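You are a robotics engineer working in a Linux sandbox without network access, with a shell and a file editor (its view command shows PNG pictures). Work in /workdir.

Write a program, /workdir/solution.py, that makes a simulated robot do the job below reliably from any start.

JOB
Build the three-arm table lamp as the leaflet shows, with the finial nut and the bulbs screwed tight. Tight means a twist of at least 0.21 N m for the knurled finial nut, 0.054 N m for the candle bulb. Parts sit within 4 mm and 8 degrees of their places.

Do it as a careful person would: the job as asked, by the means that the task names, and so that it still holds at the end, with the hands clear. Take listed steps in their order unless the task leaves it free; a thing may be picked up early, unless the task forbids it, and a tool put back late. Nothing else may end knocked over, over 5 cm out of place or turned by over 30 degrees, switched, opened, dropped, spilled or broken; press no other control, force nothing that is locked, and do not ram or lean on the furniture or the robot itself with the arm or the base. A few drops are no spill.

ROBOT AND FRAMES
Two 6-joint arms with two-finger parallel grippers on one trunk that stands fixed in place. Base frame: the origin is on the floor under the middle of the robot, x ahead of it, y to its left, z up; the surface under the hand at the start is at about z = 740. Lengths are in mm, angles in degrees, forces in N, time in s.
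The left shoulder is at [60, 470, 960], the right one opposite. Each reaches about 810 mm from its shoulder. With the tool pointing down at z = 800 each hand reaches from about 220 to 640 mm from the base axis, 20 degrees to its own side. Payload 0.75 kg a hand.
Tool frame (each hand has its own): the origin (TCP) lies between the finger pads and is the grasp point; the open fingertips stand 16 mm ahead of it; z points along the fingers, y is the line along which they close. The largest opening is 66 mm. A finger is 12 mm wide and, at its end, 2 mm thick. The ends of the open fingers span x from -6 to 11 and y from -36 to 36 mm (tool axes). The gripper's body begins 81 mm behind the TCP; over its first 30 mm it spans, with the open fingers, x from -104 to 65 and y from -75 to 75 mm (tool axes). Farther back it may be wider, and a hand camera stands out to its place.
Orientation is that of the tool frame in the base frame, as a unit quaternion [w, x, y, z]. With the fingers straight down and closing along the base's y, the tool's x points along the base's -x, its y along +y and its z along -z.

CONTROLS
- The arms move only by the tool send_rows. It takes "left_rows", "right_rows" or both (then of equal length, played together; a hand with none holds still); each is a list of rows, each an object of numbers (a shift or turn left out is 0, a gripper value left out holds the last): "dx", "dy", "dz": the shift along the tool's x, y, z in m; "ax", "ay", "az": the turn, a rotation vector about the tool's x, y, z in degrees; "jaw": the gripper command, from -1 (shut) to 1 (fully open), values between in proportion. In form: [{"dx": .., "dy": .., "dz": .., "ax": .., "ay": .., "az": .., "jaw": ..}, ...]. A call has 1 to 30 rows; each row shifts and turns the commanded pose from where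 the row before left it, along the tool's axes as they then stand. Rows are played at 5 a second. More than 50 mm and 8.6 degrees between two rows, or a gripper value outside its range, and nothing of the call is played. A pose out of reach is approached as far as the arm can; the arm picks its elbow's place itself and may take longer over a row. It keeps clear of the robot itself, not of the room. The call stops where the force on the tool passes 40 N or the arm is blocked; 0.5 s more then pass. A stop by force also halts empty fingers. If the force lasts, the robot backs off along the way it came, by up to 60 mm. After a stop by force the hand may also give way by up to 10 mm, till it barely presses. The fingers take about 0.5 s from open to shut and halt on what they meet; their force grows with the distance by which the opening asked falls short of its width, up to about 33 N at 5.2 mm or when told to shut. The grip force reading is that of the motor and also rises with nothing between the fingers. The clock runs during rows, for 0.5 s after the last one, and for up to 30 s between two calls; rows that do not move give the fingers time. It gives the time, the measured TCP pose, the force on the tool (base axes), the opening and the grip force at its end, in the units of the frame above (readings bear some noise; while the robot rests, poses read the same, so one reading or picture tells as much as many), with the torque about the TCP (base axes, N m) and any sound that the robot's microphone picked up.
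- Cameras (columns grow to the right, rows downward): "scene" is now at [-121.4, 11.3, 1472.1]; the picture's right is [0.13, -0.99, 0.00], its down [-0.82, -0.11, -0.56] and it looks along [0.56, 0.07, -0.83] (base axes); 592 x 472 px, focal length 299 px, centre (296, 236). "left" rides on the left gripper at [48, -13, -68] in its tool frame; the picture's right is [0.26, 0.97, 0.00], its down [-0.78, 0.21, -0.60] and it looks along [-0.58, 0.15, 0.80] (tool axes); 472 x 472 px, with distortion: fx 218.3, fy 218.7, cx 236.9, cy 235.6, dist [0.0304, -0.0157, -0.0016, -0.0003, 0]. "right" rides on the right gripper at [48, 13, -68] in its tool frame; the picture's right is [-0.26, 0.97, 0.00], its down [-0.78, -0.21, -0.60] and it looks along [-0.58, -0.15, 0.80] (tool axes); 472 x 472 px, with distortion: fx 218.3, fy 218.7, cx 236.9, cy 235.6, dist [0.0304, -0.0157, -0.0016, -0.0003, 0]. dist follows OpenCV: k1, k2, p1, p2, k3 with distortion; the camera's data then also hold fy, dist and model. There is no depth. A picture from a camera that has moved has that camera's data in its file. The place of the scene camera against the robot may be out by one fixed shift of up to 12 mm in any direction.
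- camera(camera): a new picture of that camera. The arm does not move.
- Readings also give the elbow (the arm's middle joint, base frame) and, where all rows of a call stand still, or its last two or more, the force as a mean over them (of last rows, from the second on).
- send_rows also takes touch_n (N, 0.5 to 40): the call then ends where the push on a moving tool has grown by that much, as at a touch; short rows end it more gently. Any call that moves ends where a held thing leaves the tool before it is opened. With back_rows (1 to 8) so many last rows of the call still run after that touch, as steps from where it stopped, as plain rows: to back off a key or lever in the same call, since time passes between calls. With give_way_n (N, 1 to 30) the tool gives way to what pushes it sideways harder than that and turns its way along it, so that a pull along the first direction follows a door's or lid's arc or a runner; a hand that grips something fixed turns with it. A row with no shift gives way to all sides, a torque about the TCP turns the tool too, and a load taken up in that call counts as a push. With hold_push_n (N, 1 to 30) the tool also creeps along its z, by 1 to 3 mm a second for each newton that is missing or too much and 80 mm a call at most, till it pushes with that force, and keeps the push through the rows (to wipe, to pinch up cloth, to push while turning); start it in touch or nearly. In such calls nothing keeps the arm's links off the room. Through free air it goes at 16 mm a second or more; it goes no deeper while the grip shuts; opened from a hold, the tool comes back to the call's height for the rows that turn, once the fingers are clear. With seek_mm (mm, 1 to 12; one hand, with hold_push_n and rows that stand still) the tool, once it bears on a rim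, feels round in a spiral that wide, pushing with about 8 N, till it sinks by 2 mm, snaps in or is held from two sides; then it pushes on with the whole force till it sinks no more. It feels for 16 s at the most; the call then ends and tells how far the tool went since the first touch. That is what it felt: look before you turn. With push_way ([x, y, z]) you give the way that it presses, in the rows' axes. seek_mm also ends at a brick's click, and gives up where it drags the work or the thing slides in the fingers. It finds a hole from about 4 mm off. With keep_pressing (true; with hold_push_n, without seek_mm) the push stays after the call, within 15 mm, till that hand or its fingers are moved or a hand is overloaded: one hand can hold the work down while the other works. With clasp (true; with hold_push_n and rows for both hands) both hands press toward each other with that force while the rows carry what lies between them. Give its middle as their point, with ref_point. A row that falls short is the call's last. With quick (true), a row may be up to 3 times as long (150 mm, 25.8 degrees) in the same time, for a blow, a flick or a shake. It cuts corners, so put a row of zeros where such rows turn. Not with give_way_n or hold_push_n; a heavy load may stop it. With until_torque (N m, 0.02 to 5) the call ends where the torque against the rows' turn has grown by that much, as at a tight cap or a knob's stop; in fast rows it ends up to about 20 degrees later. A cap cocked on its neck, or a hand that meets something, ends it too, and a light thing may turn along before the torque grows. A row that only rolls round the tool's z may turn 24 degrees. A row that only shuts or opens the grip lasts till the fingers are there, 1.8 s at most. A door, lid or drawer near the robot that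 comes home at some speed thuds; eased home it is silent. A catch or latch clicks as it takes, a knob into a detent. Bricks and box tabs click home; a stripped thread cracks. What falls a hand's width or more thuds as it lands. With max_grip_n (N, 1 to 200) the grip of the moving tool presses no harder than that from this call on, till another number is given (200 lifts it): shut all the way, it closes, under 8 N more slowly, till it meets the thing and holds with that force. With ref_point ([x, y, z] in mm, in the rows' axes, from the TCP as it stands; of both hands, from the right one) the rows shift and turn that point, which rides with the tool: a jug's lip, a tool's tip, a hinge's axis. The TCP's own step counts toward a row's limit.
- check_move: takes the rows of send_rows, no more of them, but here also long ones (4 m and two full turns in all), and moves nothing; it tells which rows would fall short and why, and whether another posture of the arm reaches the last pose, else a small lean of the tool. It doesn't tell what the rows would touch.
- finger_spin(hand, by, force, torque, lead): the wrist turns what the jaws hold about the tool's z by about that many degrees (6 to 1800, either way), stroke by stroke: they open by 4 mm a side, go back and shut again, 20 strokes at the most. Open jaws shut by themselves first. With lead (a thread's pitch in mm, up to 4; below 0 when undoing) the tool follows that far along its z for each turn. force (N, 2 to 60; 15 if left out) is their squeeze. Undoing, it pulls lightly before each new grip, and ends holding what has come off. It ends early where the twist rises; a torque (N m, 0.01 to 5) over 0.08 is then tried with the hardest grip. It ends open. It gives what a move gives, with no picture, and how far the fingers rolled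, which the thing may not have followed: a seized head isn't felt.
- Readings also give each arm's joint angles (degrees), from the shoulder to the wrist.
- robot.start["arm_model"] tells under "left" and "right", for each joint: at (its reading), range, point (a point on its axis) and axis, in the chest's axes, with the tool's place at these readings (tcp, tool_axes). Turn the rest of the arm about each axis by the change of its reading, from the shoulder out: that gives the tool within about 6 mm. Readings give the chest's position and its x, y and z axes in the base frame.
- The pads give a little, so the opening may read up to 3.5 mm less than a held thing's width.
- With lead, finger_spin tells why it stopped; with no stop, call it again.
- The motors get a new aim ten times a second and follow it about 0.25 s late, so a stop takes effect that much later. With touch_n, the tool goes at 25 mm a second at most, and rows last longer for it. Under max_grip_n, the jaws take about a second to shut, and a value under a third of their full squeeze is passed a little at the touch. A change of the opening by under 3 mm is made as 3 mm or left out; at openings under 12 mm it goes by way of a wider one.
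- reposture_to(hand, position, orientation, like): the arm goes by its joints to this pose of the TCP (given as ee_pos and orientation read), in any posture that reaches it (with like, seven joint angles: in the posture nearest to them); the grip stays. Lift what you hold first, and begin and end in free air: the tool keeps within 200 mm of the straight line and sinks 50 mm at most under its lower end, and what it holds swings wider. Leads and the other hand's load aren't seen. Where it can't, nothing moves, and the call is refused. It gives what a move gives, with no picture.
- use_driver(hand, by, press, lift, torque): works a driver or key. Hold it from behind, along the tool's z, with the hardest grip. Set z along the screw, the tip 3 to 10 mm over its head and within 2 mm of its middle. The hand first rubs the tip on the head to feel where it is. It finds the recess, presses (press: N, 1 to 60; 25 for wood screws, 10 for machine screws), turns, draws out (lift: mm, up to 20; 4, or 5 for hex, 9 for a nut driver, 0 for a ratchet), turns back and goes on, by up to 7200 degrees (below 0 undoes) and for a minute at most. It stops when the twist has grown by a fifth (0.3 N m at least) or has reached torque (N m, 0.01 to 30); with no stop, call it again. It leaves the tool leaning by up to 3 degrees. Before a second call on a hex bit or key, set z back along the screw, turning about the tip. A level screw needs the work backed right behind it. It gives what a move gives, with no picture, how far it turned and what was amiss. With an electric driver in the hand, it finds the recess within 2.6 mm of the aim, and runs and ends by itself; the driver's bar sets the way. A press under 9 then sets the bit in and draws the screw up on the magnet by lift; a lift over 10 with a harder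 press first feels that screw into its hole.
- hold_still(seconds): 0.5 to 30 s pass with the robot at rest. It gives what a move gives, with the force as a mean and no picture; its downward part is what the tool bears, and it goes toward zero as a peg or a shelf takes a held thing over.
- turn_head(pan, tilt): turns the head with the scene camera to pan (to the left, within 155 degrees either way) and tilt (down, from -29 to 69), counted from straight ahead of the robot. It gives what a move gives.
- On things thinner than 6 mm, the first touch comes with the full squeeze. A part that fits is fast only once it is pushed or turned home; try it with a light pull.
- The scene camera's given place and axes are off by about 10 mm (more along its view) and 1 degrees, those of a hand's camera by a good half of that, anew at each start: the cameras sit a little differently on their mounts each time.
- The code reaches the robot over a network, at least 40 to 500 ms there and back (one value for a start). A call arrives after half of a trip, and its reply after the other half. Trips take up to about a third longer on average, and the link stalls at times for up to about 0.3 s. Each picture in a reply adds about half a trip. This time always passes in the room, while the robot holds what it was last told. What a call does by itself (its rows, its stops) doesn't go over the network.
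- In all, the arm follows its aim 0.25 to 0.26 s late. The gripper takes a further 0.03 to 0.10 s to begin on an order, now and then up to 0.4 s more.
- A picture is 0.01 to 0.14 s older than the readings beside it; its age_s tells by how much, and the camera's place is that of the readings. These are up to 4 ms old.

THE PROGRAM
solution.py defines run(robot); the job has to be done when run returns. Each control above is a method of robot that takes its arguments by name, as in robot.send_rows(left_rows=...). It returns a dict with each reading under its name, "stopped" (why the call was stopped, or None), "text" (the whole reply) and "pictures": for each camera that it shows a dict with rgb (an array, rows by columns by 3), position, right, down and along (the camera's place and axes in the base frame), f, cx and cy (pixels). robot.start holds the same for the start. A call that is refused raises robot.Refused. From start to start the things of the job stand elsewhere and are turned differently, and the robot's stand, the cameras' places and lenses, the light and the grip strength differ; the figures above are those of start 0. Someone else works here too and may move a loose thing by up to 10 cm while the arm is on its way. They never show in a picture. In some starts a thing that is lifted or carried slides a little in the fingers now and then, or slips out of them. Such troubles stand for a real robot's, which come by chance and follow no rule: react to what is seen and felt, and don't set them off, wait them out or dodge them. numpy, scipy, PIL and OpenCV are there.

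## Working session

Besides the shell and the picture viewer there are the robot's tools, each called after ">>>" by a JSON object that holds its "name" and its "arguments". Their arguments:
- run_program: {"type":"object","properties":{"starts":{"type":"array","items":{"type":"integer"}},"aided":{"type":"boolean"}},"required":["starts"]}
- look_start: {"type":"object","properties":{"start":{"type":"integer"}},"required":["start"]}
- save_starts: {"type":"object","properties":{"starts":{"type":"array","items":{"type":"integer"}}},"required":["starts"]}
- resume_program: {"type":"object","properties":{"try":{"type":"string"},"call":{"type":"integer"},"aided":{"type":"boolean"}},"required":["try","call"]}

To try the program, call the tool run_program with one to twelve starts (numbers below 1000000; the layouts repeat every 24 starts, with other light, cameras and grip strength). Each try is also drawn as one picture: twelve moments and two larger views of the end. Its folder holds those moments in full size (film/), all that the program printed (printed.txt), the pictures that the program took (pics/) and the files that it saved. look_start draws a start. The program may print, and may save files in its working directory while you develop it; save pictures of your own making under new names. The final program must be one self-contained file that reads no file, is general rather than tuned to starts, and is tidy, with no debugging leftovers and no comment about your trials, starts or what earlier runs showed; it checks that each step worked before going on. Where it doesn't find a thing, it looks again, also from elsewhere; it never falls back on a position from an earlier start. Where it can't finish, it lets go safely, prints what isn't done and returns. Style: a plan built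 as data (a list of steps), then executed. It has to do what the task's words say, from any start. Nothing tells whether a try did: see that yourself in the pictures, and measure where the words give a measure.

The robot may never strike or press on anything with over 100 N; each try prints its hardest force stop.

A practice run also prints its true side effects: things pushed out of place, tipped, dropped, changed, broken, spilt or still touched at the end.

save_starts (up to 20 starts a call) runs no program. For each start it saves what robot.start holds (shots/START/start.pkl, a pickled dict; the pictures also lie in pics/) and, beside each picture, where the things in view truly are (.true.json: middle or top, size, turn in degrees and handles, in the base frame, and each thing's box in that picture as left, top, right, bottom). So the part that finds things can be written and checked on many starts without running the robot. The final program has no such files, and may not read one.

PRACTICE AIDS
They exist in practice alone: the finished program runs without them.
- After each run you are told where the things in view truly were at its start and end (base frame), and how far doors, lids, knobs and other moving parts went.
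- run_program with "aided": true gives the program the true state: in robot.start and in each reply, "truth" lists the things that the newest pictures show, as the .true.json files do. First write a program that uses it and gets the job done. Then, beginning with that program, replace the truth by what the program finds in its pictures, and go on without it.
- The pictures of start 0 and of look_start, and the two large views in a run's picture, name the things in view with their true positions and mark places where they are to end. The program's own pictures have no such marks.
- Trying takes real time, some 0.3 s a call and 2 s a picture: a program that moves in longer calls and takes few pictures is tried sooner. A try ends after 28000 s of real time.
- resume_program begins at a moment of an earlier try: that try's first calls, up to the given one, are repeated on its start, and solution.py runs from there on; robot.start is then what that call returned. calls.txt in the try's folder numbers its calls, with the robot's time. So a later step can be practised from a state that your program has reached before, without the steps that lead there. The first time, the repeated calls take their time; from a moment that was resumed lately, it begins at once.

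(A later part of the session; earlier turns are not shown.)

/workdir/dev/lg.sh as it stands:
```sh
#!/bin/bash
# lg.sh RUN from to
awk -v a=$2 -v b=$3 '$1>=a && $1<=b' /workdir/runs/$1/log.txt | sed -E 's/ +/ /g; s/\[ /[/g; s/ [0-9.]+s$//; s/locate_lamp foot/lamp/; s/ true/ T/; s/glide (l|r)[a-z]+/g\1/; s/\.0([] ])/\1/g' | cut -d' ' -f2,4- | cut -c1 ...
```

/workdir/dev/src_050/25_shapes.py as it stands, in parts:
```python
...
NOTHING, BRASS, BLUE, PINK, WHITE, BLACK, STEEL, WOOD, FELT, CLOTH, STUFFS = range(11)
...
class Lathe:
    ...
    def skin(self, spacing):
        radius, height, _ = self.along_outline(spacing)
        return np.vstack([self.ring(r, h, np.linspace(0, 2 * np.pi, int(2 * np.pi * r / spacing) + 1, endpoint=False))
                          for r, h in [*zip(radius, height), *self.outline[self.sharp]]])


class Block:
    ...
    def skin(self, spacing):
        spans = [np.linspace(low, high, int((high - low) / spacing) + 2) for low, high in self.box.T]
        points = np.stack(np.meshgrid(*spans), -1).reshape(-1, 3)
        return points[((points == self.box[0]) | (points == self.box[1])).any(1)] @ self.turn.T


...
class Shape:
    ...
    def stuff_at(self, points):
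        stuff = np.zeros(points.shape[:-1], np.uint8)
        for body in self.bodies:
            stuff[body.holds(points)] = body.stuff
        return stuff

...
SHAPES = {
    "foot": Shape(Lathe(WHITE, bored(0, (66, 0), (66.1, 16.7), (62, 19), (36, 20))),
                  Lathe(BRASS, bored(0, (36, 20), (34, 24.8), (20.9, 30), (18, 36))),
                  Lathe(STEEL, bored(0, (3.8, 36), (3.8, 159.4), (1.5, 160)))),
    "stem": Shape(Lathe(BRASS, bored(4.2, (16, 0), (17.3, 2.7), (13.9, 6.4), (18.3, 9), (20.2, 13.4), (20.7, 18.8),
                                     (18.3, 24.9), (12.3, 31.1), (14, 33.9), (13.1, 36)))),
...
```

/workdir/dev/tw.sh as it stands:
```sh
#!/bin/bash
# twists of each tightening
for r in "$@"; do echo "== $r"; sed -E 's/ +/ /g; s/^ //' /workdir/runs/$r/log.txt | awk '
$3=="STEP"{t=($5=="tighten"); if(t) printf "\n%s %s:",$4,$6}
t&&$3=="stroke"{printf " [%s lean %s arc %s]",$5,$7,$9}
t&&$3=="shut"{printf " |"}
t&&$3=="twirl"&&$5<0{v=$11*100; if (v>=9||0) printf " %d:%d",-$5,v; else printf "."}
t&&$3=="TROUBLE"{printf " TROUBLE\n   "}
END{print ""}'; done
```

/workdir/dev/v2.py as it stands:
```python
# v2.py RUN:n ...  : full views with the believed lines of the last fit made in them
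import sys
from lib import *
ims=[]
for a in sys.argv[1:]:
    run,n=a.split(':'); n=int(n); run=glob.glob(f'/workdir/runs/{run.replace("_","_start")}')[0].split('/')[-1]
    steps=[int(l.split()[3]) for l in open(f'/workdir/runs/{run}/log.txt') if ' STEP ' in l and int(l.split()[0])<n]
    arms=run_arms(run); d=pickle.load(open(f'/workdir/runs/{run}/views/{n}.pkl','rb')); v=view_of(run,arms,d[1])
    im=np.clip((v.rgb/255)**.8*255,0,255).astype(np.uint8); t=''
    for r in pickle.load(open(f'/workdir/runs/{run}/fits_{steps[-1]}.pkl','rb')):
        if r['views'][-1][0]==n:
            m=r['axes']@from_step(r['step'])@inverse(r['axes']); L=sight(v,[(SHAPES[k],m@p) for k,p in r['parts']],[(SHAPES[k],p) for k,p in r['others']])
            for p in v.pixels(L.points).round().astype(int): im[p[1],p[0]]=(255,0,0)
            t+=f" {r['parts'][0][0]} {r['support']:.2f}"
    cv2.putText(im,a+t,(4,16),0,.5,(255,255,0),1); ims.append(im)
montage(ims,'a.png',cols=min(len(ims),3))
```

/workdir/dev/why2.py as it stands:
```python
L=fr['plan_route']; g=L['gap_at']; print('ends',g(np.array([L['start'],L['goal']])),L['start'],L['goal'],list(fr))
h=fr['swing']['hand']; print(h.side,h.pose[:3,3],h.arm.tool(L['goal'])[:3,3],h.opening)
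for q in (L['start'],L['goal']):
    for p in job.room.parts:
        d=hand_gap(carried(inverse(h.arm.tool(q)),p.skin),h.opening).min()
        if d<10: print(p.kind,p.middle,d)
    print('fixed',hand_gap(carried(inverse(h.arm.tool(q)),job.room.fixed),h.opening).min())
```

```bash
cd /workdir/dev; grep -E "TRIAL|ERR|TROUBLE|NOTE" ../runs/052_start27/log.txt | sed -E 's/ +/ /g' | cut -c1-430; grep STOPPED ../runs/052_start27/log.txt | cut -c1-260 | head -5
```

```text
 672 1587 TRIAL base 24 0.2:HIT(10,-0.23,dx-0.3,z18.9) 0.24:no(46,0.24,dx-0.2,z18.3) 0.24:no(46,0.21,dx-0.6,z18.2)
 695 1640 TRIAL base 6 0.2:no(47,0.22,dx-0.3,z18.3) 0.2:HIT(16,-0.18,dx-0.3,z16.3) 0.24:no(46,0.22,dx0.2,z18.4)
 718 1692 TRIAL deep 24 0.2:no(46,0.20,dx-0.9,z15.7) 0.2:HIT(47,-0.04,dx-0.2,z14.8) 0.24:no(46,0.24,dx-0.1,z15.8)
 750 1761 TRIAL deep 8 0.2:HIT(21,-0.16,dx0.1,z14.8) 0.24:HIT(23,-0.13,dx0.6,z16.2) 0.28:no(46,0.26,dx0.1,z15.4) 0.28:no(46,0.27,dx0.6,z16.4)
 764 1794 TRIAL shallow 24 0.2:no(46,0.22,dx-0.1,z25.0) 0.2:no(47,0.14,dx-0.2,z23.0)
 783 1837 TRIAL x 24 0.2:HIT(10,-0.09,dx-0.1,z17.5) 0.24:no(46,0.18,dx-1.0,z14.4) 0.24:no(47,0.12,dx0.3,z16.3)
 799 1871 TRIAL quick 25 0.2:no(49,0.10,dx-0.8,z16.2) 0.2:no(49,0.08,dx-0.7,z15.3)
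 806 1886 TROUBLE the right hand was stopped: stopped in row 1 (right hand): the force on the tool passed its limit at 40 N (the readings are from after the stop); the commanded pose is now the measured one
 806 1886 ERR Trouble('the right hand was stopped: stopped in row 1 (right hand): the force on the tool passed its limit at 40 N (the readings are from after the stop); the commanded pose is now the measured one')
 807 1888 TRIAL knobpress 8
 658   1559 STOPPED stopped in row 2 (right hand): the torque grew by the amount asked; the commanded pose is now the measured one
 687   1625 STOPPED stopped in row 5 (right hand): the torque grew by the amount asked; the commanded pose is now the measured one
 710   1673 STOPPED stopped in row 2 (right hand): the torque grew by the amount asked; the commanded pose is now the measured one
 726   1709 STOPPED stopped in row 4 (right hand): the torque grew by the amount asked; the commanded pose is now the measured one
 733   1724 STOPPED stopped in row 4 (right hand): the torque grew by the amount asked; the commanded pose is now the measured one
```

```bash
cd /workdir/runs; for d in */; do f=$d/log.txt; [ -f $f ] && echo "${d#*_} $(grep ' shut ' $f | awk '{if($NF>m)m=$NF} END{print m}')"; done | awk '$2!=""{if($2>m[$1])m[$1]=$2} END{for(k in m) printf "%s %s; ",k,m[k]; print ""}'; cd /workdir/dev; bash tw.sh 050_start24 050_start25 050_start26 050_start28 050_start31 | cut -c1-300
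```

```text
start25/ 33.9; start31/ 30.6; start26/ 33.8; start27/ nothing; start28/ 33.7; start0/ 33.3; start3/ 33.6; start5/ 33.2; start24/ 32.5; start6/ 27.5; 
== 050_start24

12 nut: [right lean 0 arc 280] |..... |..... |..... |..... |..... |..... | 62:10.... 29:16 | 34:36
20 bulb: [right lean 0 arc 280] |.... |.... |.... |.... | 36:32
22 bulb: [right lean 0 arc 280] |.... |.... |.... |.... 54:28
24 bulb: [right lean 0 arc 280] |.... |.... |..... |.... 51:22
== 050_start25

12 nut: [right lean 0 arc 280] |..... |..... |..... |..... |..... |..... |.... 56:18 | 32:27 14:36
20 bulb: [left lean 0 arc 280] |.... |.... |.... |... 53:10 24:33
22 bulb: [right lean 0 arc 280] |.... |.... |.... |... 70:32
24 bulb: [right lean 0 arc 280] |.... |.... |..... |.... 52:34
== 050_start26

12 nut: [right lean 0 arc 280] |..... |..... |. 62:11... |..... |..... |..... |. 62:9.. 51:10 | 51:28 14:41
20 bulb: [right lean 0 arc 280] |.... |.... |.... |... 60:36
22 bulb: [right lean 0 arc 280] |.... |.... |.... |.... 54:36
24 bulb: [right lean 0 arc 280] |.... |.... |.... |.... 52:37
== 050_start28

12 nut: [right lean 0 arc 280] |..... |..... |..... |. 62:9. 62:9. |..... |..... |.. 57:10. 49:18 | 32:33
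20 bulb: [right lean 0 arc 280] |.... |.... |.... |... 70:20
22 bulb: [right lean 0 arc 280] |.... |.... |.... |... 67:34
24 bulb: [right lean 0 arc 280] |.... |.... |.... |. 70:9.. 31:15 | 14:13 14:28
== 050_start31

12 nut: [right lean 0 arc 280] |..... |..... |..... |..... |..... |..... |.... 47:13 | 44:18 32:11 32:34
20 bulb: [left lean 0 arc 280] |.... |.... |.... |..... | 64:23
22 bulb: [right lean 0 arc 280] |.... |.... |.... |..... 42:24
24 bulb: [right lean 0 arc 280] |.... |.... |.... |... 68:27
```

```bash
cd /workdir/dev; export OPENBLAS_NUM_THREADS=1; ./lg.sh 050_start28 640 742 | grep -E "lamp |STEP|plan|PECK|confirm|follow|locate_lamp" | cut -c1-125; python3 v2.py 050_28:718 050_28:730 050_28:742
```

```text
642 plan sleeve held [576.4 -59.3 806.9] -> [315.4 -31.3 894.9] right lean 23 camera down cost 1 [0 45]
644 lamp [2.9 2.5 1 -0.6 0 -1.2] sup 0.50 T [347 -128 829] tilt 0 err [7 4.3 2.1]
644 locate_lamp arm [-0.3 0 -0.1 -0 0 -0] sup 0.47 T [325 -67 883] tilt 0 relerr [-1 -0.8 3.1]
647 lamp [-0 0.3 -0.4 -0.8 0 -0] sup 0.46 T [347 -128 829] tilt 0 err [6.9 4.3 0.9]
647 locate_lamp arm [-0.4 0.2 -0.1 -0 0.1 -0.1] sup 0.54 T [325 -67 883] tilt 0 relerr [-0.9 -1.2 2.9]
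649 lamp [0.3 0.4 -0.2 -0.9 -0 -0] sup 0.46 T [347 -128 829] tilt 0 err [7.1 4.6 1.2]
649 locate_lamp arm [-0.3 0.1 -0.1 -0 0 0] sup 0.55 T [325 -67 883] tilt 0 relerr [-0.8 -1.5 2.8]
653 PECK sleeve [0 0] [0.2 -0.2 -5.9] True
661 lamp [-0.2 0.1 -0.4 -1 0 -0.2] sup 0.50 T [347 -128 829] tilt 0 err [6.6 4.7 1.2]
661 locate_lamp arm [-0.1 0.1 0.1 -0 0.2 -0.1] sup 0.61 T [325 -67 883] tilt 0 relerr [-0.7 -1.5 2.8]
661 confirm sleeve [0.2 0.6 -0.4 0.6 -0.2 0] sup 0.66 T [313 -33 907] tilt 0 relerr [-0.4 -2.3 0.1]
661 STEP 19 mount bulb 1 cpu 77
661 plan bulb loose [589.6 -373.2 765.9] -> [452.4 -140 917.5] right lean 97 camera down cost 4 [49.5 49.5]
672 plan bulb held [586.2 -371.8 807.9] -> [452.4 -140 917.5] right lean 97 camera down cost 4 [0 49.5]
675 lamp [9.5 8.6 -2.1 -0.3 0.1 0.1] sup 0.28 T [347 -128 829] tilt 0 err [16 13.9 -2.1]
675 locate_lamp arm [0 0 0 -0 0 0] sup 0.27 T [411 -138 883] tilt 0 relerr [-0.5 -1 1.9]
678 lamp [-7.3 -9.1 0.7 -0.3 -0.3 -0.1] sup 0.20 T [347 -128 829] tilt 0 err [9.3 5 0.1]
678 locate_lamp arm [0.1 0 -0 -0 -0.1 0] sup 0.16 T [411 -138 883] tilt 0 relerr [-0.4 -1.2 1.9]
680 lamp [0.3 0.3 -0.4 -0.2 0 0] sup 0.31 T [347 -128 829] tilt 0 err [9.2 5.4 -0.4]
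680 locate_lamp arm [-0 -0 -0.1 -0 -0 -0.2] sup 0.32 T [411 -138 883] tilt 0 relerr [-0.5 -1.3 1.8]
684 PECK bulb [0 0] [0.4 0.5 -4.7] True
690 lamp [0.1 4.1 0.3 -1.1 -0.5 4.8] sup 0.25 T [347 -128 829] tilt 0 err [9.2 -0.8 -0.9]
690 locate_lamp arm [0.5 0 0.3 -0 -0.1 0.1] sup 0.21 T [411 -136 883] tilt 0 relerr [0.7 2.1 2.1]
690 confirm bulb [0.7 -0.2 -1 -0.6 1.5 0] sup 0.34
690 STEP 20 tighten bulb cpu 82
692 lamp [-0.3 -1.4 0.9 -0.9 0.1 -2.8] sup 0.40 T [347 -128 829] tilt 0 err [8 3.1 0.9]
692 locate_lamp arm [0.1 -0.1 0.2 -0 -0.1 -0.5] sup 0.43 T [411 -136 883] tilt 0 relerr [0.3 -1.5 2.4]
692 follow_thread bulb [0.4 -0.1 0.3 0 0 -0] sup 0.52
694 lamp [0.3 1.8 0.5 -1.1 0.2 0.2] sup 0.37 T [347 -128 829] tilt 0 err [8.2 4 0.5]
694 locate_lamp arm [-0.1 -0 0 -0 0.1 -0.7] sup 0.40 T [411 -136 883] tilt 0 relerr [0.2 -1.9 2.4]
694 follow_thread bulb [0.4 -0.1 0 0 0 -0] sup 0.20
706 lamp [0.4 2.1 0.5 -0.6 0.2 1.7] sup 0.33 T [347 -128 829] tilt 0 err [8.2 4.2 0.7]
706 locate_lamp arm [-0.1 -0 0.1 -0 0.1 -0.4] sup 0.38 T [411 -135 883] tilt 0 relerr [0.3 -1.2 2.4]
706 follow_thread bulb [0.4 -0.1 0.1 0 0 -0] sup 0.31
718 lamp [0.2 3.2 -0.3 -0.9 0.1 1.1] sup 0.31 T [347 -128 829] tilt 0 err [8.2 4.8 -0.3]
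718 locate_lamp arm [0 -0 0.2 -0 0 -0.6] sup 0.40 T [411 -134 883] tilt 0 relerr [0.4 -1.4 2.5]
718 follow_thread bulb [0.4 -0.1 0.6 0 0 -0] sup 0.31
730 lamp [0.1 4.5 -2.6 -1.3 -0 -0.6] sup 0.32 T [347 -128 829] tilt 0 err [8.7 9.7 -2.9]
730 locate_lamp arm [-0.2 -0 -0.2 -0 0.1 -0.2] sup 0.41 T [412 -132 883] tilt 0 relerr [-0.9 -4.2 2.2]
730 follow_thread bulb [0.3 0.1 0 -0 0 -0] sup 0.65
742 lamp [-1.6 -11.9 0.7 -0.3 -0.1 -1.9] sup 0.50 T [347 -128 829] tilt 0 err [7.8 3.1 0.5]
742 locate_lamp arm [0.2 0.1 0.1 -0 -0.2 -0.2] sup 0.54 T [411 -138 883] tilt 0 relerr [-0 -0.5 2.5]
742 follow_thread bulb [0.1 0.1 -0 -0 -0 -0] sup 0.36
742 STEP 21 mount bulb 2 cpu 100
742 plan bulb loose [355.6 -397.3 765.9] -> [315.7 -33.1 920.1] right lean 75 camera down cost 11 [49.5 49.5]
```

View /workdir/dev/a.png

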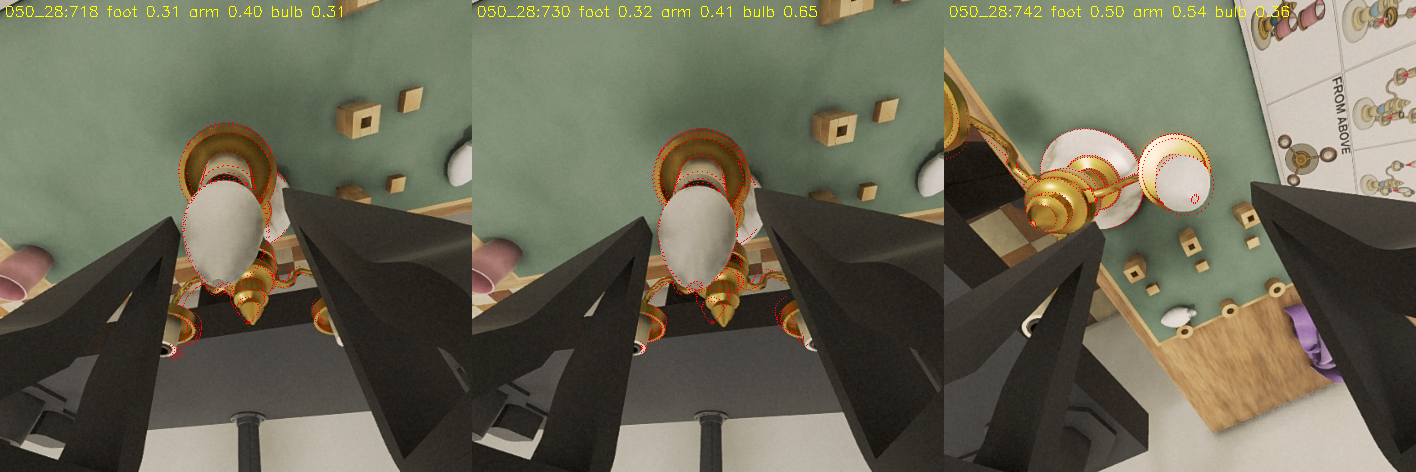

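```bash
cd /workdir/runs; for d in */; do f=$d/log.txt; [ -f $f ] && { n=$(grep -c "note_load\|take_note" $f); t=$(grep -c " shut " $f); o=$(grep -E "TROUBLE.*(left the|slipped)" $f | awk '{print $1}' | tr '\n' ' '); p=$(grep -cE " plan .* loose" $f); echo "$d plans $p left: $(for c in $o; do awk -v c=$c '$1<=c && $3=="STEP"{s=$5" "$6} $1<=c && $3=="plan"{k=$4} END{printf "%s(%s)@%s ",k,s,c}' $f; done)"; }; done | grep -v "plans 0 left: $"; grep -h "plan .* loose" 050_*/log.txt | awk '{print $4}' | sort | uniq -c | tr '\n' ' '
```

```text
040_start0/ plans 2 left: bead(mount bead)@137 
040_start3/ plans 2 left: 
044_start0/ plans 4 left: 
044_start3/ plans 12 left: stem(mount stem)@58 nut(make_room cpu)@268 
044_start5/ plans 2 left: 
044_start6/ plans 10 left: 
045_start5/ plans 1 left: 
047_start3/ plans 10 left: 
048_start6/ plans 7 left: nut(tighten nut)@478 
050_start24/ plans 25 left: 
050_start25/ plans 26 left: pan(mount pan)@535 shade(mount shade)@1047 
050_start26/ plans 25 left: 
050_start27/ plans 13 left: nut(tighten nut)@505 nut(tighten nut)@528 nut(tighten nut)@591 nut(tighten nut)@601 
050_start28/ plans 21 left: bulb(mount bulb)@988 bulb(mount bulb)@1003 
050_start31/ plans 25 left: 
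     18 arm       6 bead      16 bulb      12 cover       7 hub      14 nut      20 pan      18 shade      18 sleeve       6 stem 
```

```bash
cd /workdir/dev; diff -rq src src_050; cat dry.py; grep -n "GRIPS\[\|grasps_of(" src/* | wc -l
```

```text
import lib,sys,time
from lib import *
PIC=dict(rgb=np.zeros((472,472,3),np.uint8),f=218.3,fy=218.7,cx=236.9,cy=235.6,dist=[0.0304,-0.0157,-0.0016,-0.0003,0])
verbose='-v' in sys.argv; LOG=[]
class FakeHand(Hand):
    def __init__(s,robot,side):
        s.side,s.arm=side,Arm(side); s.trim=np.zeros(6); s.lag=np.zeros(12); s.doubt=np.eye(12); s.motors=SURVEY[-1].copy(); s.aim=s.motors.copy(); s.way=np.zeros(6); s.sag=np.zeros(6); s.opening=66; s.load=s.tracing=s.view=s.way_out=None; s.twist=0; s.clock=0; s.pics=0
    def learn(s): pass
    def send(s,aims,opening=None,**k):
        s.motors=aims[-1].copy(); s.aim=s.motors.copy(); s.clock+=len(aims)*.2+.8
        if opening is not None: s.opening=opening if opening>0 else GRIPS[min(JOB.room.besides([JOB.foot]),key=lambda p:length(carried(p.pose,[0,0,GRIPS[p.kind].height])-carried(s.pose,FINGERTIP-UP*GRIPS[p.kind].depth))).kind].width
        s.twist=-.04-sum(.3 for p in JOB.room.family(JOB.foot) if p.kind in THREADS and not p.tight and p.seat[2,3]<THREADS[p.kind].home+.3)
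    def look(s):
        s.pics+=1; s.clock+=.4; s.view=View(s.arm,PIC,s.joints,s.opening); return s.view
lib.Hand=FakeHand
lib.fit=lambda *a,**k:Fit(np.zeros(6),np.eye(4),.6)
lib.best_fit=lib.fit
Worker.note_load=lambda *a:None
Worker.examine=lambda s,h:h.look()
ps=Planner.stroke
def pstroke(s,p):
    r=ps(s,p); LOG.append(f'stroke:{r[0].side[0]}{angle_between(r[1][:3,2],-UP):.0f}/{r[2]}'); return r
Planner.stroke=pstroke
nl=Planner.next_leg
def next_leg(s,part,goal):
    t=time.time(); tr,leg=nl(s,part,goal); held=part.host in s.hands
    if not held:
        lean=angle_between((part.pose@tr.grasp)[:3,2],-UP); LOG.append(f"{part.kind}{'' if leg.host else '>' if leg is goal else '~'}:{tr.hand.side[0]}{lean:.0f}/{tr.cost:.0f}"+(f'[{time.time()-t:.0f}s]' if time.time()-t>3 else ''))
    if verbose: print(part.kind,'held' if held else 'loose',part.middle,'->',leg.pose[:3,3],tr.hand.side,round(tr.cost,1),tr.openings,round(time.time()-t,1))
    return tr,leg
Planner.next_leg=next_leg
Worker.catch_thread=lambda s,h,g:(h.twirl(h.load.pose[:3,3],g.turn,-1),True)[1]
Worker.peck=lambda s,h,g,a:(h.glide(g.tool(h.load,max(g.entry-5,0))),True)[1]
sv=Worker.shove
def shove(s,h,m,mo,sp): LOG.append(f'shove-{m.kind}{bearing(mo[-1][:3,0]):.0f}'); sv(s,h,m,mo,sp)
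Worker.shove=shove
def layout(n):
    if os.path.exists(f'room_{n}.pkl'): return room_of(n)
ims=[]
for n in map(int,[a for a in sys.argv[2:] if a!='-v']):
    room,arms=layout(n); JOB=job=Job(None); t=time.process_time(); LOG.clear()
    for h,a in zip(job.hands,arms): h.arm.__dict__.update(a)
    job.room=room; job.planner=Planner(room,job.hands); job.foot=job.planner.foot; f0=job.foot.pose[:2,3]; im=None
    for step in PLAN[1:]:
        try: job.regroup(); getattr(job,step[0])(*step[1:])
        except Trouble as e:
            LOG.append(f'FAIL {step} {e}')
            import traceback; tb=e.__traceback__; fr={}
            while tb: fr[tb.tb_frame.f_code.co_name]=tb.tb_frame.f_locals; tb=tb.tb_next
            if verbose: exec(open('why2.py' if 'plan_route' in fr else 'why.py').read())
            break
        if step==('face_arms',): im=topview(room,text=str(n))
    ims.append(im if im is not None else topview(room,text=f'{n} fail'))
    print(n,f0.round(),'->',job.site[:2] if job.site is not None else None,'cpu',round(time.process_time()-t),'sim',round(sum(h.clock for h in job.hands)),'pics',sum(h.pics for h in job.hands),' '.join(LOG),flush=True)
montage(ims,sys.argv[1],3)
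19
```

```bash
cd /workdir/dev; export OPENBLAS_NUM_THREADS=1; cat > t11.py <<'EOF'
from lib import *
S=SHAPES['arm']; g=np.stack(np.meshgrid(*[np.arange(a,b,.8) for a,b in S.box.T]),-1).reshape(-1,3); st=S.stuff_at(g)
for dens in (1.,.15):
    w=(st==BRASS)+dens*(st==BLACK); com=(g*w[:,None]).sum(0)/w.sum(); print('com',com)
    H=ConvexHull(S.skin)
    for e,s in zip(H.equations,H.simplices):
        p=com-(e[:3]@com+e[3])*e[:3]; A=S.skin[s]; b=np.linalg.lstsq(np.vstack([A.T,np.ones(3)]),[*p,1],rcond=None)[0]
        if b.min()>0.02: print(' down',e[:3],'h',-(e[:3]@com+e[3]).round(1),b,A.round().tolist())
EOF
python3 t11.py
```

```text
com [67.05 -0.04  9.63]
 down [-0.12  0.98  0.16] h 13.8 [0.76 0.07 0.17] [[80.0, 16.0, 10.0], [81.0, 10.0, 44.0], [-5.0, 6.0, 7.0]]
 down [-0.44  0.    0.9 ] h 29.0 [0.77 0.12 0.11] [[72.0, 0.0, 44.0], [-5.0, -6.0, 7.0], [-5.0, 6.0, 7.0]]
 down [-0.42  0.16  0.89] h 29.0 [0.11 0.65 0.23] [[72.0, 2.0, 44.0], [73.0, 5.0, 44.0], [-5.0, 6.0, 7.0]]
 down [-0.43  0.05  0.9 ] h 29.0 [0.1  0.68 0.23] [[72.0, 2.0, 44.0], [72.0, 0.0, 44.0], [-5.0, 6.0, 7.0]]
 down [-0.43 -0.05  0.9 ] h 29.0 [0.13 0.64 0.23] [[72.0, -2.0, 44.0], [72.0, 0.0, 44.0], [-5.0, -6.0, 7.0]]
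 down [-0.12 -0.98  0.16] h 13.7 [0.07 0.76 0.17] [[81.0, -10.0, 44.0], [80.0, -16.0, 10.0], [-5.0, -6.0, 7.0]]
 down [-0.42 -0.16  0.89] h 29.0 [0.69 0.08 0.23] [[73.0, -5.0, 44.0], [72.0, -2.0, 44.0], [-5.0, -6.0, 7.0]]
 down [ 1.    0.08 -0.  ] h 30.6 [0.04 0.13 0.83] [[98.0, 0.0, 10.0], [98.0, 2.0, 7.0], [98.0, 2.0, 10.0]]
com [58.29 -0.04  0.68]
 down [-0.04 -0.95 -0.3 ] h 12.0 [0.09 0.26 0.65] [[60.0, -3.0, -29.0], [-4.0, -4.0, -19.0], [82.0, -16.0, 7.0]]
 down [-0.04  0.95 -0.3 ] h 12.1 [0.65 0.09 0.26] [[82.0, 16.0, 7.0], [60.0, 3.0, -29.0], [-4.0, 4.0, -19.0]]
 down [-0.44  0.    0.9 ] h 33.2 [0.63 0.19 0.18] [[72.0, 0.0, 44.0], [-5.0, -6.0, 7.0], [-5.0, 6.0, 7.0]]
 down [-1.    0.   -0.06] h 63.2 [0.47 0.16 0.37] [[-5.0, 6.0, 0.0], [-4.0, -4.0, -19.0], [-5.0, -6.0, 0.0]]
 down [-1.  0. -0.] h 63.3 [0.5  0.1  0.41] [[-5.0, 6.0, 0.0], [-5.0, -6.0, 7.0], [-5.0, -6.0, 0.0]]
```

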